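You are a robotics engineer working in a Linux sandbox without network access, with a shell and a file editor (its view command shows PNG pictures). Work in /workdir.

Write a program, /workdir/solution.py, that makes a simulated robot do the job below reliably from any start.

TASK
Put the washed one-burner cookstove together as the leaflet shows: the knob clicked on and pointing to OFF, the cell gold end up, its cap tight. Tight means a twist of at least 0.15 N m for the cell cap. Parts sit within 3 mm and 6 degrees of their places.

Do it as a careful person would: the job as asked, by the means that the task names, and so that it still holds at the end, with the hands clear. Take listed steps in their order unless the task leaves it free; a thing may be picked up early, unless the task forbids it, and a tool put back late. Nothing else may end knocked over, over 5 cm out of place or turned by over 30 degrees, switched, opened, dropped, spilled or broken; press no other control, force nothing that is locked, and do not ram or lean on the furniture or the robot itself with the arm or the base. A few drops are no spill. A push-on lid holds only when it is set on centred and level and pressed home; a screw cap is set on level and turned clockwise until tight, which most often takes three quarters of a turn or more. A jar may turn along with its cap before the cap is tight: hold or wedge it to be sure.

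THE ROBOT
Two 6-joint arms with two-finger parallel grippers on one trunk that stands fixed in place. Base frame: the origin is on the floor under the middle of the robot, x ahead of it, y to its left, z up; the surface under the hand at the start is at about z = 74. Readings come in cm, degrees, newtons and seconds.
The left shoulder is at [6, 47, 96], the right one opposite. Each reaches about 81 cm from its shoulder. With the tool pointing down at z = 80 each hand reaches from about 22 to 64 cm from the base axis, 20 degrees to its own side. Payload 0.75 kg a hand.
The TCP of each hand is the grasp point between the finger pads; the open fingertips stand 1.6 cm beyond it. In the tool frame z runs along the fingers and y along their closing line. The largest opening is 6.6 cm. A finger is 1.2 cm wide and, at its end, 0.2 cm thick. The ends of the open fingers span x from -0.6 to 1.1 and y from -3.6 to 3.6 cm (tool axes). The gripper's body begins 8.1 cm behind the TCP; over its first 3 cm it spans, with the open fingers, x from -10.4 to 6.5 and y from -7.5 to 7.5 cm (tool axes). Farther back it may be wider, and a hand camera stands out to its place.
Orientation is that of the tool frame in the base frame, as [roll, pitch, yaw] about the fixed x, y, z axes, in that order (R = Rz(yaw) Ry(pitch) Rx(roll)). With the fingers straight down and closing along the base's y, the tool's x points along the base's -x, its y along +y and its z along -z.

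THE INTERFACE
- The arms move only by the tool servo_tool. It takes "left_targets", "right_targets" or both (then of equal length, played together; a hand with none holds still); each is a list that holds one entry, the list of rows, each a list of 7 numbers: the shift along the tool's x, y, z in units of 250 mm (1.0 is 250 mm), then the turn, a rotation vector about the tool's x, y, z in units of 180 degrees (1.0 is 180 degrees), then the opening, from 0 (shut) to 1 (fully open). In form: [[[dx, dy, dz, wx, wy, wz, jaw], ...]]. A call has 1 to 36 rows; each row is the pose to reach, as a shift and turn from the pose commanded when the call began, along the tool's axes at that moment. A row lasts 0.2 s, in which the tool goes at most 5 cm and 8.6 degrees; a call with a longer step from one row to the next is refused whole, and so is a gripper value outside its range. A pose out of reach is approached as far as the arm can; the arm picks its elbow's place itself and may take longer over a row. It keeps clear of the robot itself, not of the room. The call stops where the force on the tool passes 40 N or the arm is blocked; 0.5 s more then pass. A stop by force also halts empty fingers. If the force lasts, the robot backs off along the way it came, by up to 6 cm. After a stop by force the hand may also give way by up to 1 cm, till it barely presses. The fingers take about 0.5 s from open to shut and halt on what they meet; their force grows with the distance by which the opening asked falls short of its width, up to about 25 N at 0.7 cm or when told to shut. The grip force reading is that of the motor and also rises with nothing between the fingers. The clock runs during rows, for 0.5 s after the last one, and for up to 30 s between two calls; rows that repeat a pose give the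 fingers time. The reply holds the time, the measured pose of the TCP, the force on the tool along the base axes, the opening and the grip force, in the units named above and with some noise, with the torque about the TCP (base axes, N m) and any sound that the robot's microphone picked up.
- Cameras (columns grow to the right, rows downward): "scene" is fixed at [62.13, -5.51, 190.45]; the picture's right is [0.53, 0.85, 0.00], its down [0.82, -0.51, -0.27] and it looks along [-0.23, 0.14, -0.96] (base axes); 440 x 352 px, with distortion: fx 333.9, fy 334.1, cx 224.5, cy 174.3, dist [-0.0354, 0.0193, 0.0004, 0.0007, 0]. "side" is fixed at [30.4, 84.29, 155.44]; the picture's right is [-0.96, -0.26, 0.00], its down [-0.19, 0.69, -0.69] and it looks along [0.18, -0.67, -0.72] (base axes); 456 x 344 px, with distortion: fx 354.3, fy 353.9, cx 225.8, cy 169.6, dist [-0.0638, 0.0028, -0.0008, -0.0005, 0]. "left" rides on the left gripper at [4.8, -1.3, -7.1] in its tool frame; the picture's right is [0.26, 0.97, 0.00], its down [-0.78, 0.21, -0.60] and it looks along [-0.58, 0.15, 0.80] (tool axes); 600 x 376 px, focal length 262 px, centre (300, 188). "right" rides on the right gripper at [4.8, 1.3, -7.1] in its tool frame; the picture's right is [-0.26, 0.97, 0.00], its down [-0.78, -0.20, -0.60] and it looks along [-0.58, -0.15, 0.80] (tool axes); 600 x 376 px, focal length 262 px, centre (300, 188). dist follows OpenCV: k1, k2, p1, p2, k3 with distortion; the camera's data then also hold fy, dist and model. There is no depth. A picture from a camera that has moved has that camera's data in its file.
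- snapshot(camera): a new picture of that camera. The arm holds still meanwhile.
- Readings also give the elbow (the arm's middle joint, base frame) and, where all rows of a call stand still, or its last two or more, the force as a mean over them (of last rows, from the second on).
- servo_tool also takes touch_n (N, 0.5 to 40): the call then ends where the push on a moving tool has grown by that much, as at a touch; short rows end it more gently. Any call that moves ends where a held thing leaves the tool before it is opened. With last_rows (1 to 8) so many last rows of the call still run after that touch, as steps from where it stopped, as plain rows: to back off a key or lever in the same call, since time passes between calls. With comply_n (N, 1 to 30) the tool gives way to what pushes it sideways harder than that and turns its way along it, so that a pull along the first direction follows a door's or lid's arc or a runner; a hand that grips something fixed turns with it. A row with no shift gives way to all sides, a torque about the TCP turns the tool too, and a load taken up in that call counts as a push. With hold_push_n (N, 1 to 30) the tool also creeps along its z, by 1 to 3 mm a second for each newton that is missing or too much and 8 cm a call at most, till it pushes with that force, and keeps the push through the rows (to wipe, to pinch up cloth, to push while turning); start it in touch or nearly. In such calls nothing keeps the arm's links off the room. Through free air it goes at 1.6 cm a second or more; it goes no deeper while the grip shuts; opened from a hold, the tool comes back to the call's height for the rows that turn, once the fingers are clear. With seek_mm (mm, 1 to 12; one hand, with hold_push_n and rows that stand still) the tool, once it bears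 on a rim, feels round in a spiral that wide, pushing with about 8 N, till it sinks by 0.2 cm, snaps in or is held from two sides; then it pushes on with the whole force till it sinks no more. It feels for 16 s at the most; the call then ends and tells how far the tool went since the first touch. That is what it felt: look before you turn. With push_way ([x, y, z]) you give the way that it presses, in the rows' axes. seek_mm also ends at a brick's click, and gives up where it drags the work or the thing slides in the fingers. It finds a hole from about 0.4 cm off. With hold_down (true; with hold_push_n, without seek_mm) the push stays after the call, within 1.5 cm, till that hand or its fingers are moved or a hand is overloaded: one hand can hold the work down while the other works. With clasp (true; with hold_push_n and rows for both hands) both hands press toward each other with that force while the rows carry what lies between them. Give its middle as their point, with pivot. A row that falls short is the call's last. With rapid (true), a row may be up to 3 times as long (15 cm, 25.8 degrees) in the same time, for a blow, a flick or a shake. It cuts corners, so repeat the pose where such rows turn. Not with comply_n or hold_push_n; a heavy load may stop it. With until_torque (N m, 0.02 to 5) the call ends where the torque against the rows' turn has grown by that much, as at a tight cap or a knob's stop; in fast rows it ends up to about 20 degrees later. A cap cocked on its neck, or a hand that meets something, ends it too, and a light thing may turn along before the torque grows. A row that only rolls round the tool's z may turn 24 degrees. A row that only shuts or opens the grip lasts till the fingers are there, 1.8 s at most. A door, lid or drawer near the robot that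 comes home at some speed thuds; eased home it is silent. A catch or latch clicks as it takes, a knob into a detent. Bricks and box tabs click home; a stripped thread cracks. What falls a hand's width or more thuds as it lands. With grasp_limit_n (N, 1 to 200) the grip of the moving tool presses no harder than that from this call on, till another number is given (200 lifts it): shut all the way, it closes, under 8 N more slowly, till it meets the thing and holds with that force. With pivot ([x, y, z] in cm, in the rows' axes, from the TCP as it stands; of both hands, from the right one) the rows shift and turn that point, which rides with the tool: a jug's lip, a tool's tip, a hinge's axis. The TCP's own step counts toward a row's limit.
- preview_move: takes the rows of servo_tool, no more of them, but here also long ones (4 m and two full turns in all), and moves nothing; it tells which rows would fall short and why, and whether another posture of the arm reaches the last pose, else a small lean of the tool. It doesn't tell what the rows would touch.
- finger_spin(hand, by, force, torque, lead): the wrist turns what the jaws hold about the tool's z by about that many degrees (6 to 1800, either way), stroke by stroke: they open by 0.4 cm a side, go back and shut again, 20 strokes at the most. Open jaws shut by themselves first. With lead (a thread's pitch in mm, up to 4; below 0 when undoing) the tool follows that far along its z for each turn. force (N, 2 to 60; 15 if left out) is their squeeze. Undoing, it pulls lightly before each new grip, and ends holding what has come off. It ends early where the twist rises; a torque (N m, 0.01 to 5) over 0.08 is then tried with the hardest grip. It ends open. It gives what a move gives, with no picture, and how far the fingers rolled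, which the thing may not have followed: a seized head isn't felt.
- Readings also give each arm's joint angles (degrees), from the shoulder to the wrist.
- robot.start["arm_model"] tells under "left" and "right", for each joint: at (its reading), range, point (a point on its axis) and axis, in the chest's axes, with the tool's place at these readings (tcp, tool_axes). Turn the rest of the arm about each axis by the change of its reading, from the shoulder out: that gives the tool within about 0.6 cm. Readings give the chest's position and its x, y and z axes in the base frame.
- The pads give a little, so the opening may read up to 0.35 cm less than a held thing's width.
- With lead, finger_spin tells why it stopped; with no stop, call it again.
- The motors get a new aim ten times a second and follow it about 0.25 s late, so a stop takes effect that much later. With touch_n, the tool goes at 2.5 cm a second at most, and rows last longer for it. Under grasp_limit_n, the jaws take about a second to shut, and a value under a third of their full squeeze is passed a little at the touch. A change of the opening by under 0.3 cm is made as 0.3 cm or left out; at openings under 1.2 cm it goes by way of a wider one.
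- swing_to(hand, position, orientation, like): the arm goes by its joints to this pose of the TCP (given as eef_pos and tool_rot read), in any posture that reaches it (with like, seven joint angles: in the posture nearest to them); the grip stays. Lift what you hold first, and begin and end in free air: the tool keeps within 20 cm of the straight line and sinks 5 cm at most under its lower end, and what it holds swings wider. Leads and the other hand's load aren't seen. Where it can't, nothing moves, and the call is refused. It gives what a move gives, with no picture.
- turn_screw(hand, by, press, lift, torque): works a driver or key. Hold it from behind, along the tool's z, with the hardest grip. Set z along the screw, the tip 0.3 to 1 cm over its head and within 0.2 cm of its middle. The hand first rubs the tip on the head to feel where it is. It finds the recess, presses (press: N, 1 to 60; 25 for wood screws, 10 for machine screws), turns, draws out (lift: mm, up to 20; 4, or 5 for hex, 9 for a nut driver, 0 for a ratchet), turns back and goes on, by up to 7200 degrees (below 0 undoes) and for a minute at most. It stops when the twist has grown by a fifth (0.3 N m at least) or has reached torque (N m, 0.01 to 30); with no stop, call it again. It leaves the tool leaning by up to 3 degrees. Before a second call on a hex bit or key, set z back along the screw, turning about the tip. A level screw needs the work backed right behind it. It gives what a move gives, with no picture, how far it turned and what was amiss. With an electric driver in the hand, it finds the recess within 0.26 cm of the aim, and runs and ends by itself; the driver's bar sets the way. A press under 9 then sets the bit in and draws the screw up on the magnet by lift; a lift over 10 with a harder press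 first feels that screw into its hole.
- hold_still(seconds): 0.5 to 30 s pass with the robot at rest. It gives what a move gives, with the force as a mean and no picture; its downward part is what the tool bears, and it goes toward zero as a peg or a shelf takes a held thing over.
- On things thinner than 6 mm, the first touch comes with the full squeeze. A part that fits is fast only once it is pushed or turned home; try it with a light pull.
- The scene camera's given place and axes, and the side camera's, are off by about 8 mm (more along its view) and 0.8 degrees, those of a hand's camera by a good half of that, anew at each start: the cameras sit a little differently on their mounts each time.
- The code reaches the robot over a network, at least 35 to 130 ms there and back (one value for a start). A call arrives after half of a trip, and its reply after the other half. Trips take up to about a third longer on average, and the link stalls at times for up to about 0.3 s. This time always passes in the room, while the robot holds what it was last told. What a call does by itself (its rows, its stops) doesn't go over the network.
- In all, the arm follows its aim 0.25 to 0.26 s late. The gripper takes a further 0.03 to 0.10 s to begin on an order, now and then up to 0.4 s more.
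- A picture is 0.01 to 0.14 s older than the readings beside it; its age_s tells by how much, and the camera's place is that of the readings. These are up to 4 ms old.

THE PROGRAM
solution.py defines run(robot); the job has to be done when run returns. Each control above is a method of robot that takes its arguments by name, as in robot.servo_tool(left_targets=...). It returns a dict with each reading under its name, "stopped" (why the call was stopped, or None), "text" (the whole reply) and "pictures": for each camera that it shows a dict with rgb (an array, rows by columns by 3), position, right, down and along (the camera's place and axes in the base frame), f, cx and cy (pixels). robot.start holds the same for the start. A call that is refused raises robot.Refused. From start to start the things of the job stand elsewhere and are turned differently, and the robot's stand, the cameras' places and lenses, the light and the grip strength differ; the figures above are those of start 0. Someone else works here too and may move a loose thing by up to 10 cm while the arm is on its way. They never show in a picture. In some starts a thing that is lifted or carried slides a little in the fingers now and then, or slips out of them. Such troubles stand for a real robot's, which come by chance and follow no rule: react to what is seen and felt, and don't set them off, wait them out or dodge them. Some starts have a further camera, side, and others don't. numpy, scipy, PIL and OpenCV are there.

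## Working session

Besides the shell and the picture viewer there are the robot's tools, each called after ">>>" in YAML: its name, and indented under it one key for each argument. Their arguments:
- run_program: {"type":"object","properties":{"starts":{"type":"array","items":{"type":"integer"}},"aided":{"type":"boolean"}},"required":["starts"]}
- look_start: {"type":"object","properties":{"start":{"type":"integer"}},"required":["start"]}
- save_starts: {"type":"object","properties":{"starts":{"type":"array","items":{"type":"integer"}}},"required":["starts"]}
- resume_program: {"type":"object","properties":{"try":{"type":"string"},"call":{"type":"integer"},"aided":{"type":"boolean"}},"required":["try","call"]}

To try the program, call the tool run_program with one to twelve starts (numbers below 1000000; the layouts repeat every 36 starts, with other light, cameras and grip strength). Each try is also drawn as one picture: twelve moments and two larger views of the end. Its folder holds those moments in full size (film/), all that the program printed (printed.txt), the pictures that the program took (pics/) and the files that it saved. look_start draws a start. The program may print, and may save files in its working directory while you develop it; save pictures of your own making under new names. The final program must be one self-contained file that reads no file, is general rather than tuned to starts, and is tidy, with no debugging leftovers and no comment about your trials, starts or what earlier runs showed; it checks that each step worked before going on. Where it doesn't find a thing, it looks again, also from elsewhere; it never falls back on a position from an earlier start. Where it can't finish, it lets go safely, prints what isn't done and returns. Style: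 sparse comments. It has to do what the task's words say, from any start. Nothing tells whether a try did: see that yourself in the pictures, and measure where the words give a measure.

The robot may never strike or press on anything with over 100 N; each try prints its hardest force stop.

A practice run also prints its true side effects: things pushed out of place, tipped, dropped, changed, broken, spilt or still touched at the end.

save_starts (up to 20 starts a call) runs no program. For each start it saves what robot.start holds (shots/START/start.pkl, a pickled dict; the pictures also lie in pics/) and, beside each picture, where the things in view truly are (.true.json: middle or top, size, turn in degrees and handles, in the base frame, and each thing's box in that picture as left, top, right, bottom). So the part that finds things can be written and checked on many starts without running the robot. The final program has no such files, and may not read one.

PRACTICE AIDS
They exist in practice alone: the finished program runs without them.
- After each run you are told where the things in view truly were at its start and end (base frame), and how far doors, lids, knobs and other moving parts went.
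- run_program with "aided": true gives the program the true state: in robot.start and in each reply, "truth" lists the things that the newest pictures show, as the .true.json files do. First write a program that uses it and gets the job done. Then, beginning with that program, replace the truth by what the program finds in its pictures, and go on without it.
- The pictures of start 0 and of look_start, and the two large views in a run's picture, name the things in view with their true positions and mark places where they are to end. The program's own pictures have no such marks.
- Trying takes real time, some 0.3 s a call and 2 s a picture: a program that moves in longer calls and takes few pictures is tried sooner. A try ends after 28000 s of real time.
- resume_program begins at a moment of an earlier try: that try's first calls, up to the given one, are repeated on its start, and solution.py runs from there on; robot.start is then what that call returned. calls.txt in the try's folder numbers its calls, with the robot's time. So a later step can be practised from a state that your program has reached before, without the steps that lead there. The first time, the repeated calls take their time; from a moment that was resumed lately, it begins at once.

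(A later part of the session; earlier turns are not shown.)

```bash
cd /workdir && cat src/g_job.py; cat dev_full.py dev_log.py dev_a.py mk.py lg.sh lk.py lz.py ed.py
```

```text
# ---------------------------------------------------------------- the job

# Places on the left half of the board to look at, and the way to look.
ROUND = (((-10, 4), -40), ((-12, 22), -80), ((-12, 34), -80), ((-6, 42), -40), ((-12, 32), 0), ((-6, 20), 0), ((0, 22), -40))
ASIDE = [0 * Z, 0 * Z, *(turn(Z, way) @ X * (.11 + way / 6000) for way in range(0, 720, 100))]
TIGHT = .28


class Job:
    def __init__(self, robot):
        self.robot, self.scene = robot, Scene()
        self.arms = left, right = Arm(robot, 'left'), Arm(robot, 'right')
        left.other, right.other = right, left
        self.planner = Planner(self.scene, self.arms)
        self.last_seen, self.origin = {}, None

    def park(self, arm):
        home = pose((33, 44 * arm.side, 103), leaning(-6 * arm.side, 0))
        if np.linalg.norm(offset(home, arm.pose())[:3]) > 6:
            arm.sweep(*self.planner.way(arm, home))

    def travel(self, arm, T):
        self.park(arm.other)
        arm.sweep(*self.planner.way(arm, T), pace=.7 if arm.load else 1)
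        arm.fall_in_step()
        arm.set_jaw(arm.jaw)

    def overview(self):
        return View(self.robot.snapshot(camera='scene')['pictures']['scene'])

    def look(self, arm):
        view = arm.view()
        if arm.load:
            self.scene.place_load(arm, view)
        self.scene.place_camera(arm, view)
        return view

    def look_at(self, arm, point, distance, way):
        T = self.planner.viewpoint(arm, point, distance, way)
        if T is None:
            return []
        arm.jaw = OPENING
        self.travel(arm, T)
        return [self.look(arm)]

    def look_twice(self, arm, point, distance):
        way = heading(point - arm.shoulder)
        return self.look_at(arm, point, distance, way - 35) + self.look_at(arm, point, distance, way + 35)

    def survey(self, stove):
        scene = self.scene
        if stove.T is None:
            if not scene.find_board(self.overview()):
                self.withdraw(stove)
                raise Setback('it is not in sight')
            for arm in self.arms:
                scene.take_bearings(arm, arm.view())
        scene.find_parts(self.look_round(), scene.parts)

    def look_round(self):
        views = []
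        for arm in self.arms:
            for (x, y), way in ROUND:
                views += self.look_at(arm, carry(self.scene.board.T, (x, y * arm.side, 1)), 19, way * arm.side)
        return views

    def search(self, part, last):
        """Looks for a part where it was last, then wherever the scene camera shows its like, then all round."""
        scene, views = self.scene, []

        def found_near(place):
            point = np.r_[place, scene.ground(place) + 1]
            for arm in sorted(self.arms, key=lambda arm: np.linalg.norm(point - arm.shoulder)):
                new = self.look_twice(arm, point, 15)
                if new:
                    views.extend(new)
                    scene.find_parts(views, [part])
                    break
            return part.T is not None

        if last is not None and found_near(last[:2]):
            return
        for arm in self.arms:
            self.park(arm)
        if any(found_near(place) for place in scene.spots(part, [Survey(self.overview(), scene.bodies())])[:3]):
            return
        scene.find_parts(views + self.look_round(), [part])
        if part.T is None:
            raise Setback('it is nowhere to be seen')

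    def grasp(self, arm, part, tool):
        """Closes the fingers on a part after a last close look; gives the tool's pose that it then aimed at."""
        hold = inv(part.T) @ tool
        self.planner.failed_grips.append(tool)
        arm.jaw = min(jaw_for(part) + .6, OPENING)
        self.travel(arm, backed(tool, STANDOFF))
        view = self.look(arm)
        if not part.fitted:
            before = part.T
            if self.scene.settle(part, [view], NEAR, WIDE) < SEEN:
                part.T = before
                raise Lost('it is not where it was seen')
            if self.planner.room(arm, part.T @ hold, jaw_for(part), part) < -SLACK - .05 or not arm.reaches(part.T @ hold, -6):
                raise Setback('it needs another grip')
        tool, arm.jaw = part.T @ hold, jaw_for(part)
        for gap, within in ((1.9, .12), (0, .18)):
            arm.glide(backed(tool, gap))
            arm.trim(TIP, carry(backed(tool, gap), TIP), within)
        if np.linalg.norm(carry(arm.pose(), TIP) - carry(tool, TIP)) > .5:
            raise Lost('the fingers met something on their way')
        arm.set_jaw(0)
        if not arm.holds(part):
            raise Lost('the fingers did not close on it')
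        self.planner.failed_grips.pop()
        return tool

    def take(self, arm, part, tool, grip):
        """Takes a part up; tells whether it has stayed put in the fingers."""
        tool = self.grasp(arm, part, tool)
        self.origin, arm.load, arm.grip = part.T, part, inv(arm.pose()) @ tool @ grip
        arm.grip[1, 3] = grip[1, 3]
        pinched = carry(inv(arm.grip), TIP)
        arm.glide(raised(arm.pose(), part.lift), step=.6)
        arm.heard_snap = arm.other.heard_snap = False
        self.look(arm)
        return np.linalg.norm(carry(arm.grip, pinched) - TIP) < .7

    def bring(self, arm, targets):
        """Carries the load over the first target that it can land on; gives that, and its pose there on the stove."""
        part, planner = arm.load, self.planner
        for height in (droop(part) * (part.radius > 5), 0, 0):
            target, goal = planner.first_landing(arm, targets)
            on_stove, grip, hover = inv(self.scene.stove.T) @ goal, arm.grip, raised(goal, target[1] + HOVER) @ inv(arm.grip)
            self.travel(arm, arm.pose(planner.lifted(arm, hover, hover[2, 3] + height)) if height else hover)
            self.look(arm)
            if not height and np.linalg.norm(offset(arm.grip, grip)[3:]) < 4:
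                break
        return target, on_stove

    def put(self, arm, rest):
        """Sets the load on a rest or, with none, on its seat; where it catches on the rim, it tries a little aside."""
        scene, part = self.scene, arm.load
        seat = scene.seat(part), part.depth
        target, on_stove = self.bring(arm, (rest or seat, *self.planner.rests(part), (self.origin, 0)))
        depth = target[1]
        for aside in ASIDE:
            arm.glide(raised(scene.stove.T @ pose(aside) @ on_stove, depth + .35) @ inv(arm.grip), step=.3)
            self.look(arm)
            goal = scene.stove.T @ pose(aside) @ on_stove
            if np.linalg.norm(offset(goal, part.T)[3:]) > 2.5:
                arm.glide(raised(goal, depth + .35) @ inv(arm.grip), step=.3)
            arm.trim(arm.grip[:3, 3], goal[:3, 3] + (depth + .3) * Z, .06 if depth else .3)
            if arm.lower(goal) < max(.45, depth - 1) or not depth:
                break
        else:
            raise Setback('it does not go into its seat')
        self.let_go(arm)
        if (self.inspect(arm, part) if target is seat else scene.settle(part, [self.look(arm)], NEAR, WIDE)) < SEEN:
            raise Lost('it did not stay where it was put')

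    def inspect(self, arm, part):
        """Looks whether a part sits on its seat, in doubt from two more sides; tells how well it is seen."""
        views = [self.look(arm)]
        quality = self.scene.check_seat(part, views)
        if not part.fitted:
            quality = self.scene.check_seat(part, views + self.look_twice(arm, part.middle(), 6 + part.radius))
        return quality

    def let_go(self, arm):
        arm.load = None
        arm.set_jaw(arm.jaw or arm.width + PLAY)
        arm.glide(backed(arm.pose(), STANDOFF), step=.6)

    def move(self, part):
        arm, rest = next((arm for arm in self.arms if arm.load), None), None
        if arm is None:
            arm, tool, grip, rest = self.planner.move(part)
            if not self.take(arm, part, tool, grip):
                rest = self.origin, 0
        self.put(arm, rest)

    def snapped(self):
        return any(arm.heard_snap for arm in self.arms)

    def click_on(self, knob):
        """Turns the knob to OFF and presses it, harder step by step, till it snaps on; tells whether it is right."""
        arm, tool = self.planner.upright_grip(knob)
        self.grasp(arm, knob, tool)
        seat = self.scene.seat(knob)
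        arm.glide(raised(turned_about(arm.pose(), seat[:3, 3], turn_onto(knob.T[:3, 0], seat[:3, 0])), -.4))
        for depth in (.7, .6, .5, .4, .4, .4, .4, .4):
            if not self.snapped():
                arm.press(depth)
        arm.relax()
        knob.sunk = knob.travel * self.snapped()
        self.let_go(arm)
        self.inspect(arm, knob)
        aligned, knob.fitted = knob.fitted, self.snapped()
        return aligned and knob.fitted

    def screw_down(self, cap):
        """Turns the cap stroke by stroke; tells whether it ends tight from the very start of a stroke."""
        twists, cocked = [], False
        while cap.sunk < 2 * cap.travel and not cocked:
            arm, tool, span = self.planner.stroke(cap)
            self.grasp(arm, cap, tool)
            on_seat, width, turned, grown = inv(self.scene.seat(cap)) @ cap.T, arm.width, 0, 0
            while turned < span and grown < TIGHT and arm.width > width - .25:
                step = min(span - turned, 5 if grown > .1 else 13)
                twists.append(arm.twist(cap.T[:3, 3], step))
                turned, grown = turned + step, twists[-1] - min(np.median(twists), .08)
                cap.sunk += THREAD_PITCH * step / 360
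                cap.T = self.scene.seat(cap) @ on_seat
            cocked = grown >= TIGHT and cap.sunk < THREAD_PITCH / 3
            if cocked:
                arm.twist(cap.T[:3, 3], -turned)
            arm.relax()
            self.let_go(arm)
            if grown >= TIGHT and turned <= 40 and not cocked:
                return True
        cap.fitted, cap.sunk = False, 0
        return False

    def install(self, part):
        fasten = {'knob': self.click_on, 'cap': self.screw_down}.get(part.name)
        for _ in range(3):
            if part.T is None:
                self.search(part, self.last_seen.get(part))
                self.scene.judge_seat(part)
            if not part.fitted:
                self.move(part)
            if part.fitted and (not fasten or fasten(part)):
                return
        raise Setback('it does not sit right')

    def recover(self, part, lost):
        """Gets the hands clear after a setback, with the part if it is still held."""
        for arm in self.arms:
            if arm.load and not arm.holds(part):
                arm.load, lost = None, True
        if lost and part.T is not None and not part.sunk:
            self.last_seen[part], part.T, part.fitted = part.middle(), None, False
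        for arm in self.arms:
            if arm.pose()[2, 3] < 95:
                if arm.load:
                    arm.glide(raised(arm.pose(), part.lift))
                else:
                    self.let_go(arm)
            arm.fall_in_step()

    def withdraw(self, part):
        """Puts back what is still held and takes the hands away."""
        for arm in self.arms:
            if arm.load:
                self.put(arm, (self.origin, 0))
        for arm in self.arms:
            self.park(arm)

    def persist(self, step, part, tries):
        """Takes a step till it succeeds or the tries are spent."""
        setback = None
        for _ in range(tries):
            try:
                if setback:
                    self.recover(part, isinstance(setback, Lost))
                step(part)
                return True
            except (Setback, self.robot.Refused) as why:
                print(f'{part.name}: {why}')
                setback = why
        return False

    def assemble(self):
        undone = list(self.scene.parts)
        if self.persist(self.survey, self.scene.stove, 4):
            while undone and self.persist(self.install, undone[0], 8):
                del undone[0]
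        self.persist(self.withdraw, undone[0] if undone else self.scene.stove, 3)
        print('Not done: ' + ', '.join(part.name for part in undone) if undone else 'The stove is put together.')


def run(robot):
    Job(robot).assemble()
def body(robot): Job(robot).assemble()
run=harness(body)


import pickle, time, traceback
np.set_printoptions(suppress=True, precision=2, linewidth=200)
TNAMES={'drip dish':'drip dish','mixing tube':'mixing tube','brass burner ring':'brass ring','burner top':'burner top','pan support':'pan support','knob collar':'collar','igniter cell':'cell','burner knob':'knob','cell cap':'cap','one-burner stove body':'stove','burner parts board':'board','burner leaflet':'leaflet'}
class Dev:
    states={}; lines=[]; sends=[]; looks=[]; truth={}; calls=0; t=0; job=None; depth=0; last=None; start=None
def say(*a):
    Dev.lines.append(f'{Dev.calls:4d} {Dev.t:6.1f} '+'  '*Dev.depth+' '.join(str(x) for x in a))
def note_truth(r):
    t=r.get('truth')
    if t:
        for e in (t['things'] if isinstance(t,dict) else t):
            if e['name'] in TNAMES: Dev.truth[TNAMES[e['name']]]=dict(e,call=Dev.calls)
class Spy:
    def __init__(self,robot): self.r=robot; self.start=robot.start; self.Refused=robot.Refused; note_truth(robot.start); Dev.start=dict(robot.start)
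    def __getattr__(self,name):
        f=getattr(self.r,name)
        def call(**k):
            if Dev.job and hasattr(Dev.job,'planner'): Dev.states[Dev.calls]=save_state(Dev.job)
            r=f(**k); Dev.calls+=1; Dev.t=r.get('t',Dev.t); note_truth(r); Dev.last=r
            extra={a:b for a,b in r.items() if not a.startswith(('left','right','chest')) and a not in('t','text','pictures','truth') and b}
            text=[l for l in r['text'].split('\n') if l and not l.startswith(('left_','right_','chest','t:','truth','left joints allow','right joints allow'))]
            text=[l for l in text if not l.startswith('stops so far')]
            if name!='snapshot' and text: say('**',name,[t[:90] for t in text],[(r[h+'_eef_pos'],r[h+'_wrist_force'],r[h+'_gripper_width'],r[h+'_gripper_force']) for h in ('left','right') if h+'_targets' in k])
            return r
        return call
def world():
    sc=Dev.job.scene
    return pose((*Dev.truth['board']['centre'][:2],75.2))@inv(sc.board.T) if 'board' in Dev.truth else np.eye(4)
def versus(p):
    sc=Dev.job.scene
    if p.T is None: return p.name+' unknown'
    rel=inv(sc.seat(p))@p.T; s=f'{p.name} seat {rel[:3,3]} tilt {turn_vector(turn_onto(Z,rel[:3,2]))[:2].round(1)}'+(f' yaw {wrap(heading(rel[:3,0]),p.period):.1f}' if p.period else '')
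    e=Dev.truth.get(p.name)
    if e and e['call']>=Dev.calls-1: s+=f" | true {e['centre']} T{e['tilt']} y{e['yaw']} err {carry(world(),p.middle())-e['centre']}"
    return s
def trace(cls,name,after=None,before=None):
    f=getattr(cls,name)
    def g(self,*a,**k):
        if before: say('>',name,before(self,*a,**k)); Dev.depth+=1
        try: r=f(self,*a,**k)
        except Setback as e:
            if not hasattr(e,'told'): say('!! Setback',name,e); e.told=1
            raise
        finally:
            if before: Dev.depth-=1
        t=after and after(self,r,*a,**k)
        if t: say(name,t)
        return r
    setattr(cls,name,g)
def state(a):
    s=f"lag {(a.ordered-a.read)[:3,3]} F {a.reading('wrist_force').round()} w {a.width:.2f}"
    if a.load: s+=f" load {(inv(Dev.job.scene.seat(a.load))@a.load.T)[:3,3]}"
    return s
def after_look(job,view,arm):
    sc=job.scene
    Dev.looks.append(dict(call=Dev.calls,arm=arm.name,picture=Dev.last['pictures'][arm.name],T=view.T,mount=arm.mount,width=arm.width,q=arm.q,error=arm.error.copy(),load=arm.load and arm.load.name,
        poses={b.name:b.T for b in sc.bodies()},fitted=[p.name for p in sc.parts if p.fitted],truth=dict(Dev.truth),prior=Dev.prior))
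    return f"#{len(Dev.looks)-1} {arm.name} q {arm.q.round()} cam {Dev.cam}"+(' '+versus(arm.load) if arm.load else '')
def cheapest(options):
    r=min(options,key=lambda o:o[0]); Dev.cost=r[0]; return r
def instrument():
    init=Job.__init__
    def init2(self,robot): Dev.job=self; init(self,robot)
    Job.__init__=init2
    pc=Scene.place_camera
    def place_camera(self,arm,view):
        T0=arm.pose(); Dev.prior=(view.T,arm.camera_doubt()); o=pc(self,arm,view); Dev.cam=f'{o:.2f} {offset(arm.pose(),T0)}'; return o
    Scene.place_camera=place_camera
    trace(Job,'look',after_look)
    send=Arm.send
    def send2(a,orders,**k):
        q0,o0=a.q,a.joints(a.ordered); send(a,orders,**k)
        Dev.sends.append(dict(call=Dev.calls,arm=a.name,q0=q0,q=a.q,orders=np.array([o0]+[a.joints(T) for T in orders]),load=a.load and a.load.name,F=a.reading('wrist_force'),M=a.reading('moment'),by=[f.name for f in traceback.extract_stack()]))
    Arm.send=send2
    trace(Arm,'glide',lambda s,r,T,*a,**k:f'miss {offset(s.pose(),T)} '+state(s))
    trace(Arm,'press',lambda s,r,d:f'{d} '+state(s))
    trace(Arm,'relax',lambda s,r:state(s))
    trace(Arm,'twist',lambda s,r,c,d:f'{d} q7 {s.q[5]:.0f} M {r:.2f} '+state(s)+f' tip {carry(s.pose(),TIP)-c}')
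    trace(Arm,'lower',lambda s,r,g:f'left {r:.2f}',lambda s,g:'')
    trace(Scene,'check_seat',lambda s,r,p,v,*a:f'{r:.2f} fitted {p.fitted} '+versus(p))
    trace(Planner,'stroke',lambda s,r,p:f'{r[0].name} tilt {angle(r[1][:3,2],-Z):.0f} span {r[2]}')
    trace(Job,'search',None,lambda s,p,l:p.name)
    trace(Job,'recover',None,lambda s,p,l:f'{p.name} {l}')
    trace(Job,'persist',lambda s,r,st,p,n:f'{st.__name__} {p.name} {r}')
    trace(Arm,'trim',lambda s,r,p,g,w:f'miss {carry(s.pose(),p)-g} '+state(s),lambda s,p,g,w:carry(s.pose(),p)-g)
    trace(Arm,'set_jaw',lambda s,r,w,**k:f'{w:.1f} '+state(s))
    trace(Job,'travel',lambda s,r,a,T:f'{a.name} to {T[:3,3]} tilt {angle(T[:3,2],-Z):.0f} miss {offset(a.pose(),T)} '+state(a))
    trace(Scene,'settle',lambda s,r,p,v,*a:len(a)>1 and f'{r:.2f} '+versus(p))
    trace(Scene,'place_load',lambda s,r,a,v:f'{r:.2f} grip moved {offset(a.grip,Dev.grip)}',lambda s,a,v:setattr(Dev,'grip',a.grip) or '')
    trace(Scene,'find_parts',lambda s,r,v,w:'\n'+'\n'.join(versus(p) for p in w),lambda s,v,w:[p.name for p in w])
    trace(Planner,'move',lambda s,r,p,*a:f'{p.name} {r[0].name} tilt {angle(r[1][:3,2],-Z):.0f} cost {Dev.cost:.1f} rest {r[3] is not None}')
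    trace(Job,'grasp',None,lambda s,a,p,t:p.name)
def save_state(job):
    sc=job.scene; plain=lambda o:{k:v for k,v in o.__dict__.items() if k in('T','fitted','done','error','doubt','friction','jaw','grip','ordered','mount','out_of_step','sunk','origin','heard_snap')}
    return pickle.dumps(([plain(o) for o in (job,*job.arms,sc.board,sc.stove,sc.bench,sc.leaflet,*sc.parts)],[a.load and a.load.name for a in job.arms],Dev.truth,Dev.calls))
def resume(robot,blob):
    things,loads,Dev.truth,Dev.calls=pickle.loads(bytes.fromhex(blob)); Arm.find_mount=lambda s:None
    job=Job(robot); sc=job.scene
    for o,d in zip((job,*job.arms,sc.board,sc.stove,sc.bench,sc.leaflet,*sc.parts),things): o.__dict__.update(d)
    for a,l in zip(job.arms,loads): a.load=l and [p for p in sc.parts if p.name==l][0]
    return job
def dump():
    pickle.dump(Dev.states,open('states.pkl','wb'))
    open('log.txt','w').write('\n'.join(l for l in Dev.lines if not l.endswith('> place_load '))+'\n')
    pickle.dump((Dev.start,Dev.looks),open('log.pkl','wb')); pickle.dump(Dev.sends,open('sends.pkl','wb'))
def from_truth(job):
    Wi=inv(world())
    for p in job.scene.parts:
        e=Dev.truth.get(p.name)
        if e and not e['tilt']: p.T=Wi@pose((*e['centre'][:2],e['foot_top_z'][0]),turn(Z,e['yaw']))
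def harness(body):
    def run(robot):
        instrument()
        try: body(Spy(robot))
        except Exception: say(traceback.format_exc()); print(traceback.format_exc()[-600:])
        finally: dump()
    return run
def body(robot):
    job=resume(robot,STATE); undone=[p for p in job.scene.parts if not p.fitted]
    while undone and job.persist(job.install, undone[0], 8): del undone[0]
    print([p.name for p in undone])
run=harness(body)
import sys,glob,pickle
s=''.join(open(f).read() for f in sorted(glob.glob('src/*.py')))+open('dev_log.py').read()
if len(sys.argv)>2: s+="STATE='%s'\n"%pickle.load(open(glob.glob(f'runs/{sys.argv[2]}*/states.pkl')[0],'rb'))[int(sys.argv[3])].hex()
s+=open(sys.argv[1]).read(); compile(s,'s','exec'); open('solution.py','w').write(s)
#!/bin/bash
# lg.sh run pattern
grep -E "${2:-move |check_seat|Setback|lower left|settle|stroke}" runs/$1/log.txt | sed -E 's/ cam ([0-9.]+) \[[^]]*\]/ c\1/; s/ +/ /g' | cut -c1-${3:-170}
from dv import *
def load(d): return pickle.load(open(glob.glob(f'runs/{d}*/log.pkl')[0],'rb'))
def rebuild(L):
    sc=Scene()
    for b in (sc.board,sc.stove,sc.bench,sc.leaflet,*sc.parts): b.T=L['poses'].get(b.name)
    for p in sc.parts: p.fitted=p.name in L['fitted']
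    v=View(L['picture']); v.T=L['T']; v.riders=[Body('finger',FINGERS[s],inv(L['mount'])@pose(Y*s*L['width']/2)) for s in FINGERS]
    return sc,v
if __name__=='__main__':
    start,looks=load(sys.argv[1]); ims=[]; k=float(sys.argv[2]); raw='r' in sys.argv[3]; cols=int(sys.argv[3].strip('r'))
    for i in map(int,sys.argv[4:]):
        sc,v=rebuild(looks[i])
        outs=[] if raw else [Outline(v,b,sc.bodies(),isinstance(b,Part)) for b in (sc.board,sc.stove,*sc.parts) if b.T is not None]
        im=draw(v,outs,k); cv2.putText(im,str(i),(5,18),0,.6,(0,255,255),2); ims.append(im)
    mont(ims,'v/a.png',cols)
from lk import *
start,looks=load(sys.argv[1]); ims=[]; raw='r' in sys.argv[2]; cols=int(sys.argv[2].strip('r'))
for a in sys.argv[3:]:
    i,name=a.split(':'); sc,v=rebuild(looks[int(i)]); p=[p for p in sc.parts if name in p.name][0]
    c=v.project(p.middle()); r=v.f*(max(p.radius,p.height/2)*1.35+.3)/carry(inv(v.T),p.middle())[2]
    outs=[] if raw else [Outline(v,b,sc.bodies(),isinstance(b,Part)) for b in (sc.board,sc.stove,*sc.parts) if b.T is not None]
    im=draw(v,outs,round(250/r),list(np.r_[c-r,c+r]),.6); cv2.putText(im,a,(5,18),0,.6,(0,255,255),2); ims.append(im)
mont(ims,'v/a.png',cols)
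def sub(f,a,b):
    s=open(f).read(); assert s.count(a)==1,(f,a,s.count(a)); open(f,'w').write(s.replace(a,b))
G,M,V,A,S,P,J=['src/'+n+'.py' for n in 'a_geometry b_models c_vision d_arm e_scene f_plan g_job'.split()]
```

```bash
cd /workdir && ls runs | tail -14 && ls runs/035_start191* && ./lg.sh $(basename $(ls -d runs/035_start191*)) "move |check_seat|Setback|lower left|settle|look #|burner top" 220 | grep -n "" | sed -n '/move burner top/,/move pan/p' | head -80
```

```text
033_start172
034_start165
035_start183
035_start186
035_start191
035_start193
035_start194
035_start195
035_start198
035_start200
035_start201
035_start204
035_start208
035_start213
calls.txt
film
film.png
log.pkl
log.txt
pics
printed.txt
sends.pkl
solution.py
states.pkl
63: 181 309.3 move burner top left tilt 35 cost 4.3 rest False
64: 181 309.3 > grasp burner top
65: 185 321.7 look #39 left q [-11. 34. 98. -28. 70. 141.] c0.81
66: 185 321.7 settle 0.64 burner top seat [-19.43 26.45 -11.09] tilt [-0. 0.] | true [40.7, 29.4, 76.1] T0 y-160.0 err [-0.06 0.02 0.09]
67: 190 329.1 look #40 left q [-12. 33. 104. -33. 63. 139.] c0.78 burner top seat [-19.57 26.46 -9.2 ] tilt [-0.4 0.3] | true [40.5, 29.3, 78.0] T0 y-160.0 err [-0. 0.14 0.08]
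68: 191 332.5 !! Setback travel stopped in row 6 (left hand): the held thing left the tool; the commanded pose is now the measured one
69: 191 332.5 > recover burner top False
70: 195 337.9 > search burner top
71: 198 342.9 look #41 left q [-30. 10. 107. 9. 71. 34.] c0.72
72: 201 347.7 look #42 left q [-31. 13. 102. -3. 72. -33.] c0.79
73: 201 347.7 > find_parts ['burner top']
74:burner top seat [-16.88 22.32 -10.51] tilt [-36.8 -15.1] | true [42.9, 26.2, 77.1] T139 y-157.0 err [ 0.15 -0.34 -0.55]
75: 201 347.7 move burner top left tilt 5 cost 4.0 rest False
76: 201 347.7 > grasp burner top
77: 204 354.6 look #43 left q [ -30. 23. 108. 2. 43. -134.] c0.52
78: 204 354.6 settle 0.73 burner top seat [-16.91 22.33 -10.4 ] tilt [-38. -15.3] | true [42.9, 26.2, 77.1] T139 y-157.0 err [ 0.12 -0.32 -0.46]
79: 209 361.7 look #44 left q [ -30. 25. 109. 1. 39. -133.] c0.52 burner top seat [-16.83 22.41 -8.81] tilt [-37.7 -14.8] | true [43.0, 26.3, 78.7] T139 y-157.0 err [ 0.11 -0.34 -0.46]
80: 213 373.8 look #45 left q [-39. 55. 37. -1. 53. 11.] c0.86 burner top seat [ 0.08 -0.05 1.14] tilt [1.3 1. ] | true [60.3, 2.9, 89.0] T178 y56.0 err [-0.07 -0.01 -0.58]
81: 215 375.8 look #46 left q [-39. 53. 42. -2. 49. 12.] c0.85 burner top seat [-0.09 0.08 0.62] tilt [-1.2 -0.8] | true [60.1, 3.1, 88.5] T178 y56.0 err [-0.08 -0.03 -0.6 ]
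82: 220 383.6 lower left 0.27
83: 223 387.3 look #47 left q [-39. 48. 48. -2. 49. 13.] c0.88
84: 223 387.3 check_seat 0.74 fitted False burner top seat [ 0.3 -0.25 0.23] tilt [-0.1 -0.2] | true [60.5, 2.7, 88.0] T180 y56.0 err [-0.08 0.01 -0.49]
85: 226 390.9 look #48 left q [-38. 53. 31. -3. 76. 20.] c0.89
86: 229 394.0 look #49 left q [-40. 51. 33. 2. 75. 8.] c0.89
87: 229 394.0 check_seat 0.83 fitted False burner top seat [ 0.34 -0.3 0.17] tilt [-0.2 -0.3] | true [60.5, 2.7, 88.0] T180 y56.0 err [-0.01 -0.06 -0.55]
88: 229 394.0 move burner top left tilt 40 cost 3.3 rest False
89: 229 394.0 > grasp burner top
90: 232 398.2 look #50 left q [-40. 44. 58. 4. 37. 3.] c0.87
91: 232 398.2 settle 0.72 burner top seat [ 0.28 -0.26 0.22] tilt [-0. -0.] | true [60.5, 2.7, 88.0] T180 y56.0 err [-0.07 -0.02 -0.5 ]
92: 238 406.9 look #51 left q [-39. 52. 46. -3. 43. 14.] c0.89 burner top seat [ 0.24 -0.28 1.89] tilt [0.3 0.1] | true [60.5, 2.7, 89.7] T180 y55.0 err [-0.11 -0.06 -0.53]
93: 241 409.9 look #52 left q [-39. 50. 48. -4. 42. 14.] c0.89 burner top seat [-0.18 -0.01 1.77] tilt [0.3 0.4] | true [60.0, 3.0, 89.6] T179 y56.0 err [-0.02 -0.09 -0.55]
94: 243 412.1 look #53 left q [-39. 51. 49. -4. 40. 14.] c0.83 burner top seat [-0.11 0.01 0.73] tilt [0.3 0.3] | true [60.1, 3.0, 88.6] T179 y56.0 err [-0.06 -0.06 -0.58]
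95: 251 423.5 lower left 0.17
96: 254 427.3 look #54 left q [-39. 43. 60. -5. 36. 16.] c0.87
97: 254 427.3 check_seat 0.70 fitted True burner top seat [ 0.12 -0.09 0. ] tilt [0. 0.] | true [60.3, 2.9, 88.0] T180 y56.0 err [-0.04 -0.05 -0.72]
98: 254 427.3 persist install burner top True
99: 254 427.3 move pan support left tilt 35 cost 4.6 rest False
```

```bash
cd /workdir && cat runs/035_start191*/printed.txt | head -60
```

```text
drip dish: it is not where it was seen
mixing tube: stopped in row 7 (left hand): the held thing left the tool; the commanded pose is now the measured one
mixing tube: stopped in row 7 (left hand): the held thing left the tool; the commanded pose is now the measured one
burner top: stopped in row 6 (left hand): the held thing left the tool; the commanded pose is now the measured one
cap: stopped in row 5 (right hand): the force on the tool passed its limit at 40 N (the readings are from after the stop); the commanded pose is now the measured one
The stove is put together.
```

```bash
cd /workdir && export OMP_NUM_THREADS=1 && python3 lz.py 035_start191 3r 41:top 42:top 43:top 45:top 48:top 54:top
```

```text
Traceback (most recent call last):
  File "/workdir/lz.py", line 5, in <module>
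    c=v.project(p.middle()); r=v.f*(max(p.radius,p.height/2)*1.35+.3)/carry(inv(v.T),p.middle())[2]
                ~~~~~~~~^^
  File "src/b_models.py", line 60, in middle
    return carry(self.T, Z * self.height / 2)
  File "src/a_geometry.py", line 62, in carry
    return np.asarray(points, float) @ T[:3, :3].T + T[:3, 3]
                                       ~^^^^^^^^
TypeError: 'NoneType' object is not subscriptable
```

View /workdir/v/a.png

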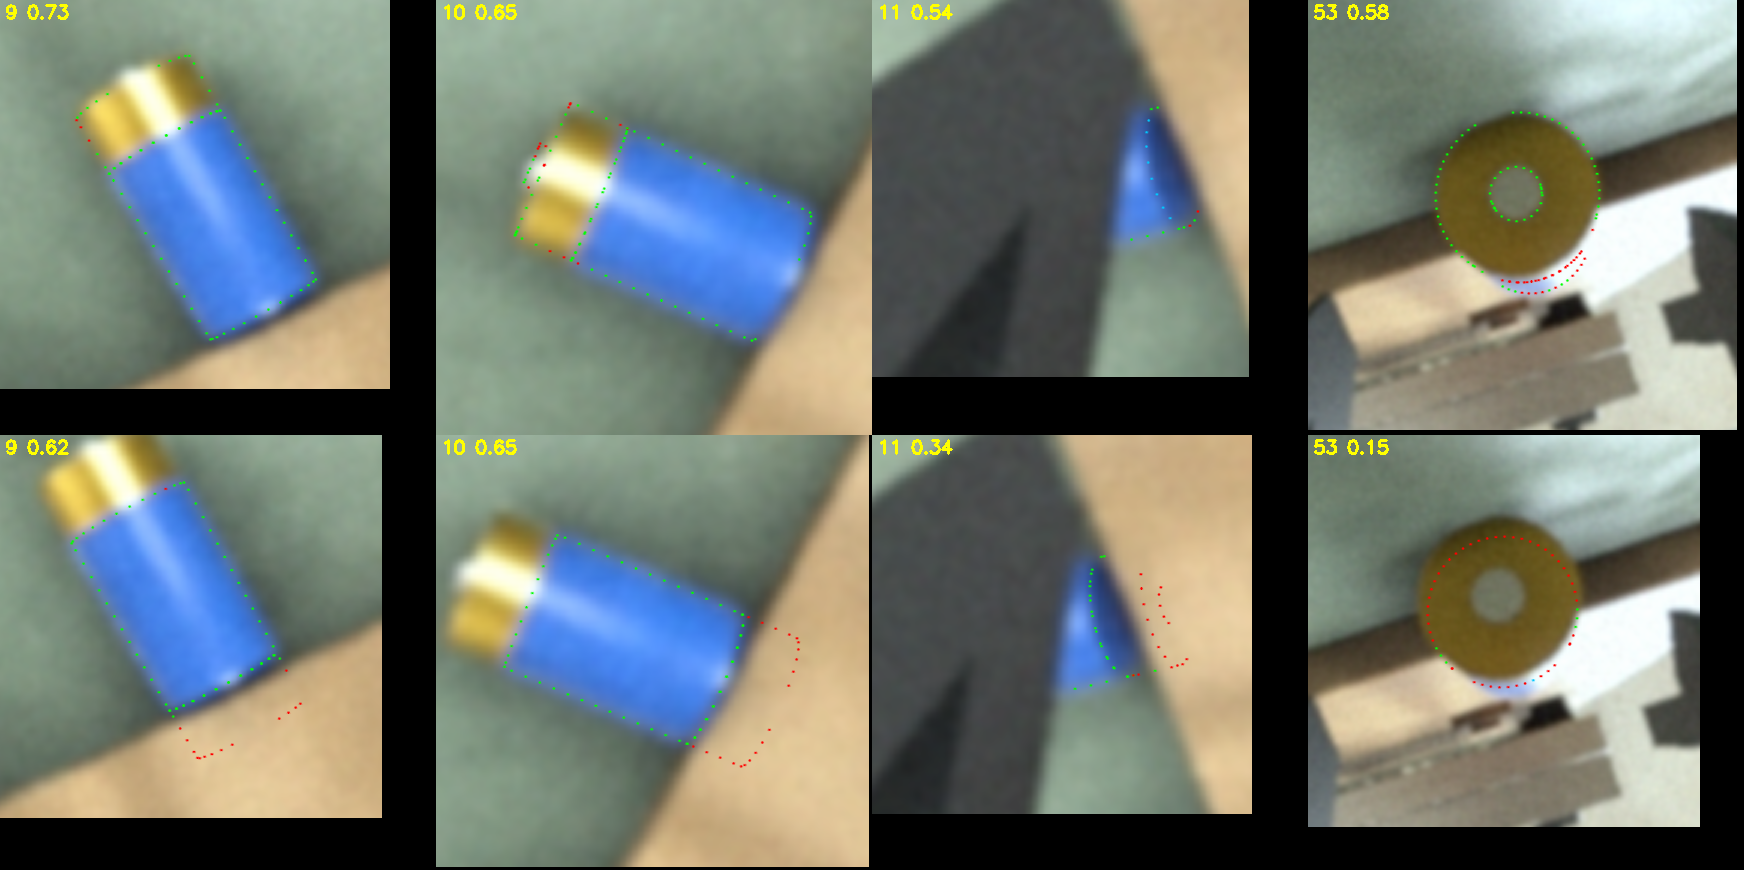

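```bash
cd /workdir && export OMP_NUM_THREADS=1 && sed -i 's/^    c=v.project(p.middle())/    if p.T is None: p.T=next(L["poses"][p.name] for L in looks[int(i):] if L["poses"].get(p.name) is not None)\n    c=v.project(p.middle())/' lz.py && python3 lz.py 035_start191 3r 41:top 42:top 43:top 45:top 48:top 54:top
```

```text
(no output)
```

View /workdir/v/a.png

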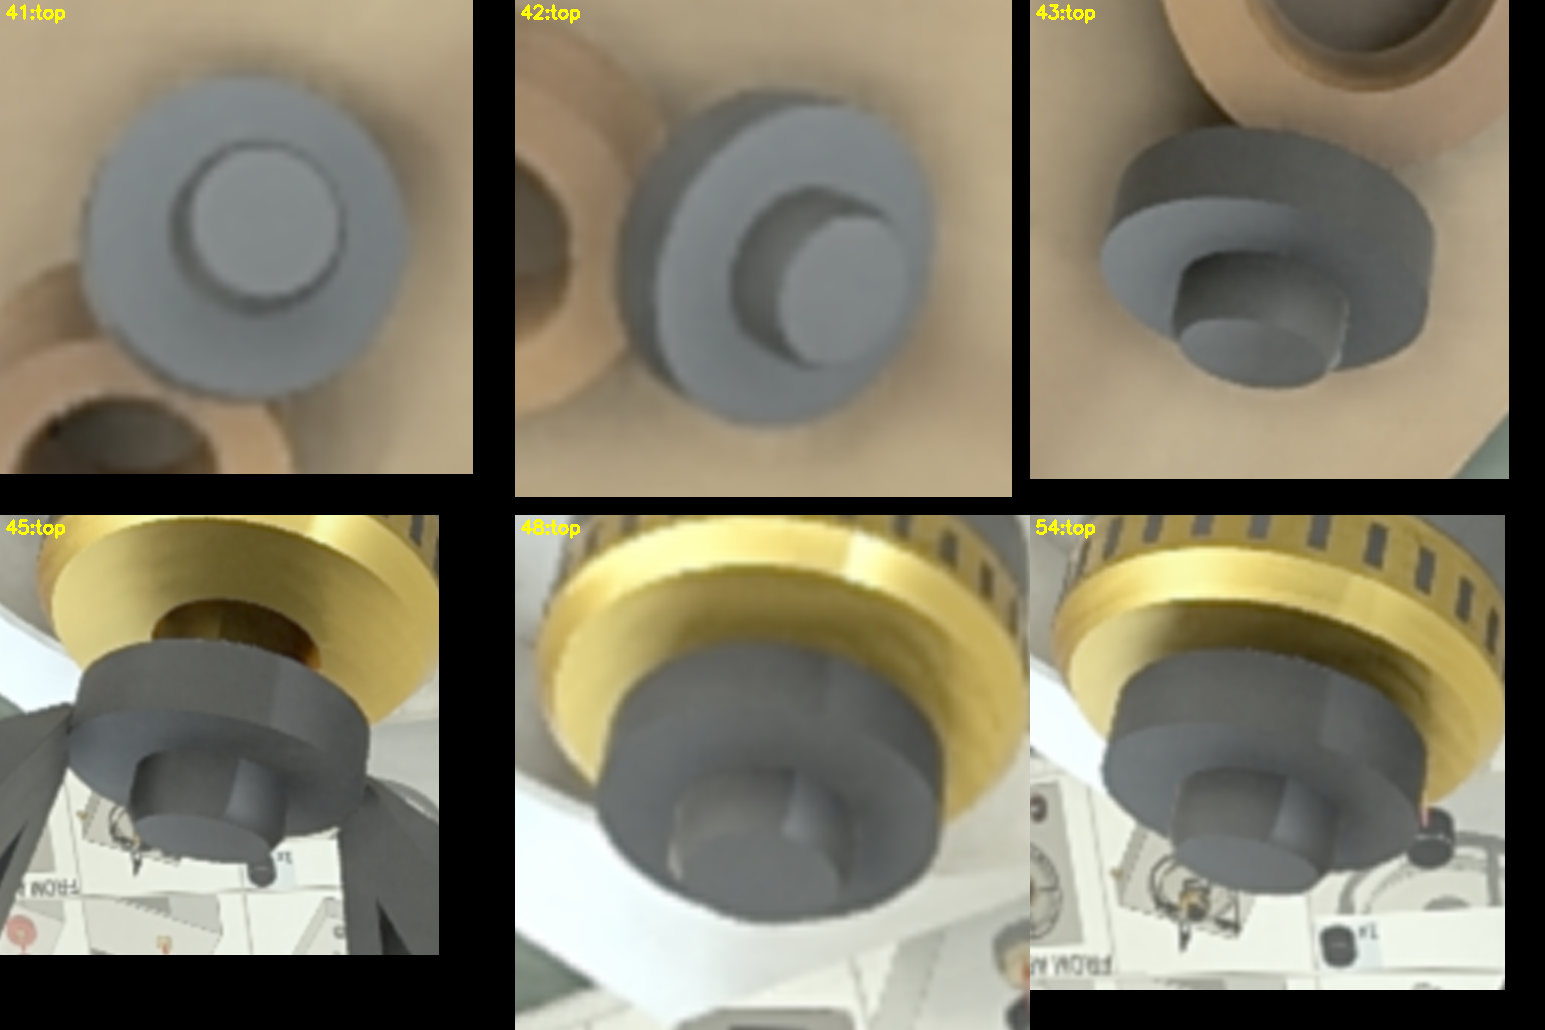

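```bash
cd /workdir && for d in runs/0{2[5-9],3}*_start*; do [ -f $d/log.txt ] && awk -v d=$(basename $d) '/Setback.*held thing left/{s=1} /^[a-z ]+ (seat|unknown)/{if(s){print d, $0; s=0}}' $d/log.txt; done | sed -E 's/ +/ /g' | cut -c1-170
```

```text
025_start14 cell seat [ 1.41 -34.59 -2.91] tilt [-87.7 20.2] | true [37.9, -36.8, 76.5] T90 y-15.0 err [ 0.06 0.01 -0.01]
025_start9 pan support seat [-3.18 28.56 -6.95] tilt [ 0.1 -0.1] yaw -34.2 | true [51.9, 36.5, 78.7] T0 y-124.0 err [ 0.03 -0. 0.03]
025_start9 pan support seat [-4.63 29.31 -6.95] tilt [ 0.1 -0.1] yaw -32.0 | true [50.5, 37.2, 78.7] T0 y-122.0 err [0.01 0.01 0.03]
030_start109 drip dish seat [ 5. -36.39 -6.96] tilt [-0. -0.] | true [60.1, -38.3, 76.0] T0 y-115.0 err [ 0.13 -0.07 0.1 ]
030_start109 mixing tube seat [-14.22 27.07 -4.79] tilt [-0. 0.] | true [41.0, 25.0, 78.1] T0 y-15.0 err [-0.05 0.04 0.01]
030_start110 brass ring seat [-11.49 40.08 -9.96] tilt [-0. 0.] | true [43.6, 43.0, 76.2] T0 y-145.0 err [ 0.02 0.01 -0.01]
030_start111 mixing tube unknown
030_start125 drip dish seat [ 5.22 -27.07 -6.96] tilt [-0. -0.] | true [60.4, -29.0, 76.0] T0 y92.0 err [ 0.04 -0.08 0.1 ]
032_start99 burner top seat [-15.84 48.64 -12.02] tilt [-13.2 13.7] | true [34.1, 51.1, 76.0] T90 y140.0 err [ 0.5 0.67 -0.79]
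033_start152 mixing tube unknown
033_start162 drip dish seat [ 7.13 -26.82 -6.98] tilt [-0. -0.] | true [57.3, -18.8, 76.0] T0 y169.0 err [ 0.05 -0.04 0.08]
033_start172 pan support seat [-0.27 26.29 -6.96] tilt [ 0. -0.1] yaw -0.3 | true [49.8, 34.3, 78.7] T0 y-90.0 err [ 0.07 -0.06 0.01]
035_start191 mixing tube seat [-19.77 19.69 -4.79] tilt [ 0. -0.] | true [40.4, 22.7, 78.1] T0 y89.0 err [-0.01 -0.05 0.01]
035_start191 mixing tube seat [-20.05 19.86 -4.79] tilt [-0. -0.] | true [40.2, 22.8, 78.1] T0 y89.0 err [-0.09 0.01 0.01]
035_start191 burner top seat [-16.88 22.32 -10.51] tilt [-36.8 -15.1] | true [42.9, 26.2, 77.1] T139 y-157.0 err [ 0.15 -0.34 -0.55]
035_start195 pan support seat [ 0.08 26.16 -6.94] tilt [ 0. -0.1] yaw 1.2 | true [55.2, 29.1, 78.7] T0 y-89.0 err [ 0.07 -0.02 0.03]
035_start200 burner top seat [ -6.78 45.24 -12.32] tilt [-0. 0.] | true [53.3, 58.2, 74.9] T0 y-172.0 err [ 0.09 -0. 0.06]
035_start200 collar seat [-0.66 -8.75 -0.01] tilt [0. 0.] | true [45.5, 10.7, 82.6] T0 y-44.0 err [-0.14 -0.2 0.05]
035_start204 pan support seat [ 0.2 26.43 -6.97] tilt [-0. -0.1] yaw 1.0 | true [50.3, 24.4, 78.7] T0 y-89.0 err [ 0.05 -0.03 0. ]
035_start204 pan support seat [-0.15 26.76 -6.97] tilt [-0. -0.1] yaw 1.9 | true [50.0, 24.7, 78.7] T0 y-88.0 err [0.02 0.02 0. ]
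```

```bash
cd /workdir && ./lg.sh 035_start213 "move |check_seat|Setback|lower left|settle|look #|^drip dish" 200 | sed -n '14,75p'
```

```text
 49 64.0 look #13 right q [38. 41. 49. 4. 89. -2.] c0.83
drip dish seat [ 3.45 -26.59 -6.94] tilt [ 0. -0.1] | true [63.6, -13.6, 76.0] T0 y-112.0 err [ 0. -0.03 0.12]
 49 64.0 move drip dish right tilt 33 cost 5.7 rest False
 52 98.2 look #14 right q [ 39. 42. 83. -32. 32. -30.] c0.19
 52 98.2 settle 0.20 drip dish seat [ 3.27 -26.57 -6.8 ] tilt [-3.8 12.8] | true [59.8, -19.7, 76.0] T0 y-111.0 err [3.81 6.14 0.24]
 52 98.2 !! Setback grasp it is not where it was seen
 57 106.8 look #15 right q [34. 46. 50. 1. 75. 17.] c0.78
 60 110.7 look #16 right q [ 23. 47. 47. 11. 78. -44.] c0.81
drip dish seat [ -0.36 -32.68 -6.95] tilt [-0. -0.] | true [59.8, -19.7, 76.0] T0 y-111.0 err [ 0.01 -0.02 0.11]
 60 110.7 move drip dish right tilt 33 cost 5.9 rest False
 63 115.4 look #17 right q [ 44. 46. 74. -35. 56. 3.] c0.72
 63 115.4 settle 0.74 drip dish seat [ -0.46 -32.62 -6.97] tilt [-0. -0.] | true [59.8, -19.7, 76.0] T0 y-111.0 err [-0.09 0.05 0.09]
 68 122.3 look #18 right q [ 42. 48. 72. -35. 54. 1.] c0.00 drip dish seat [ -0.21 -32.27 -4.62] tilt [-2.4 -0.3] | true [59.8, -19.3, 78.3] T3 y-108.0 err [0.16 0.03 0.14]
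 71 129.1 look #19 right q [ 47. 58. 35. 3. 45. -86.] c0.71 drip dish seat [-0.89 -0.97 7.16] tilt [ 7.3 -6.6] | true [59.2, 11.7, 90.1] T11 y-37.0 err [-0.05 0.19 0.11]
 74 132.0 look #20 right q [ 47. 65. 28. 2. 45. -86.] c0.00 drip dish seat [-0.16 -0.19 3.34] tilt [ 6.1 -7.2] | true [59.9, 12.5, 86.3] T10 y-37.0 err [-0.04 0.18 0.09]
 76 134.1 look #21 right q [ 47. 66. 30. 3. 43. -86.] c0.85 drip dish seat [-0.14 -0.38 1.98] tilt [ 7.8 -6.9] | true [59.8, 12.2, 85.2] T10 y-38.0 err [ 0.09 0.27 -0.17]
 82 143.2 lower left 0.48
 84 145.3 look #22 right q [ 48. 68. 24. 2. 47. -84.] c0.00 drip dish seat [-0.03 -0.17 3.21] tilt [ 7.1 -7.7] | true [59.9, 12.4, 86.3] T10 y-39.0 err [ 0.08 0.3 -0.04]
 98 166.0 lower left 4.60
 100 169.2 look #23 right q [ 47. 69. 17. 3. 51. -85.] c0.74 drip dish seat [ 0.25 -0.01 6.15] tilt [ 8.4 -8.6] | true [60.2, 12.5, 89.3] T11 y-39.0 err [ 0.06 0.35 -0.11]
 109 183.9 lower left 1.59
 111 185.3 look #24 right q [ 47. 69. 21. 4. 49. -85.] c0.84 drip dish seat [-0.37 -0.28 2.15] tilt [ 6.2 -7.1] | true [59.6, 12.4, 85.3] T9 y-39.0 err [ 0.06 0.2 -0.1 ]
 126 210.0 lower left 4.29
 128 213.2 look #25 right q [ 47. 69. 18. 5. 50. -86.] c0.69 drip dish seat [0.03 0.04 4.96] tilt [ 8.1 -8.5] | true [60.0, 12.7, 88.1] T11 y-38.0 err [ 0.05 0.21 -0.1 ]
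 137 228.6 lower left 0.56
 139 230.0 look #26 right q [ 46. 69. 18. 7. 51. -88.] c0.71 drip dish seat [-0.02 -0.22 5.43] tilt [ 8.3 -7.7] | true [60.0, 12.5, 88.8] T11 y-38.0 err [ 0.01 0.14 -0.33]
 149 248.0 lower left 0.61
 151 249.6 look #27 right q [ 47. 71. 11. 6. 55. -86.] c0.80 drip dish seat [ 0.09 -0.28 6.79] tilt [ 7.5 -8.8] | true [60.1, 12.4, 89.9] T11 y-40.0 err [-0. 0.2 -0.06]
 160 264.1 lower left 6.18
 162 266.9 look #28 right q [ 46. 70. 20. 9. 50. -89.] c0.81 drip dish seat [-0.53 -0.28 2.31] tilt [ 6.7 -6. ] | true [59.5, 12.5, 85.4] T8 y-38.0 err [ 0.02 0.11 -0.04]
 173 285.9 lower left 0.58
 175 287.9 look #29 right q [ 46. 68. 25. 9. 46. -90.] c0.85 drip dish seat [-0.48 -0.29 1.61] tilt [ 7. -6.6] | true [59.6, 12.5, 84.7] T9 y-38.0 err [-0.04 0.09 -0.04]
 185 303.7 lower left 0.54
 187 305.7 look #30 right q [ 46. 69. 22. 10. 49. -90.] c0.79 drip dish seat [-0.39 -0.63 2.55] tilt [ 6.3 -6. ] | true [59.7, 12.2, 85.6] T8 y-38.0 err [-0.05 0.06 -0. ]
 197 321.2 lower left 0.52
 201 326.0 look #31 right q [ 46. 60. 35. 12. 45. -91.] c0.40 drip dish seat [-1.27 -1.41 4.43] tilt [ 7.4 -4.9] | true [58.9, 11.4, 87.5] T9 y-38.0 err [-0.11 0.06 -0.02]
 204 329.0 look #32 right q [ 46. 66. 29. 12. 44. -91.] c0.84 drip dish seat [-0.38 -0.66 1.94] tilt [ 8.4 -5.5] | true [59.7, 12.2, 85.0] T10 y-38.0 err [-0.04 0. -0.01]
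 206 331.2 look #33 right q [ 46. 67. 27. 12. 44. -91.] c0.85 drip dish seat [-0.25 -0.49 1.64] tilt [ 8.6 -5.6] | true [59.8, 12.3, 84.8] T10 y-38.0 err [-0.01 0.06 -0.11]
 215 350.0 lower left 0.93
 217 351.6 look #34 right q [ 46. 67. 28. 12. 44. -91.] c0.69 drip dish seat [-0.6 -0.54 1.71] tilt [ 8.3 -5.5] | true [59.8, 12.2, 85.1] T10 y-38.0 err [-0.35 0.12 -0.34]
 226 371.2 lower left 0.94
 228 372.8 look #35 right q [ 45. 67. 27. 12. 44. -92.] c0.67 drip dish seat [-0.56 -0.4 1.69] tilt [ 8.7 -5.5] | true [59.9, 12.3, 85.2] T11 y-38.0 err [-0.4 0.15 -0.46]
 235 387.9 lower left -0.99
 238 391.4 look #36 right q [ 44. 60. 35. 12. 61. -92.] c0.21
 238 391.4 check_seat 0.47 fitted False drip dish seat [-3.51 -4.02 -0.27] tilt [-2. 3.6] | true [56.9, 8.9, 83.8] T7 y-36.0 err [-0.22 0.09 -1.01]
 241 397.3 look #37 right q [54. 48. 48. -9. 56. 25.] c0.33
 244 401.0 look #38 right q [ 42. 46. 52. 16. 54. -26.] c0.12
 244 401.0 check_seat 0.49 fitted False drip dish seat [-3.5 -4.01 -0.28] tilt [-1.9 3.4] | true [56.9, 8.9, 83.8] T7 y-36.0 err [-0.21 0.1 -1.03]
 244 401.0 move drip dish left tilt 30 cost 0.6 rest False
 248 411.1 look #39 left q [-45. 31. 87. 24. 40. 42.] c0.54
 248 411.1 settle 0.25 drip dish seat [-3.48 -4.01 0. ] tilt [ 0. -0.] | true [56.9, 8.9, 83.8] T7 y-36.0 err [-0.22 0.11 -0.74]
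 248 411.1 !! Setback grasp it is not where it was seen
 253 418.6 look #40 left q [-31. 38. 51. -5. 86. 41.] c0.49
 256 422.6 look #41 left q [-41. 38. 51. 5. 84. -22.] c0.52
drip dish unknown
 261 430.8 look #42 left q [-40. 27. 71. 2. 94. 0.] c0.38
 264 434.7 look #43 left q [-18. 5. 105. 11. 78. 60.] c0.44
 267 438.1 look #44 left q [ 1. 3. 109. 12. 73. 78.] c0.58
 270 441.8 look #45 left q [ 9. 15. 92. 9. 83. 48.] c0.67
 273 445.5 look #46 left q [ -8. 6. 104. 1. 83. -7.] c0.68
 276 448.8 look #47 left q [-22. 22. 80. -2. 90. -20.] c0.57
 279 452.4 look #48 left q [-16. 28. 70. 6. 94. 23.] c0.60
```

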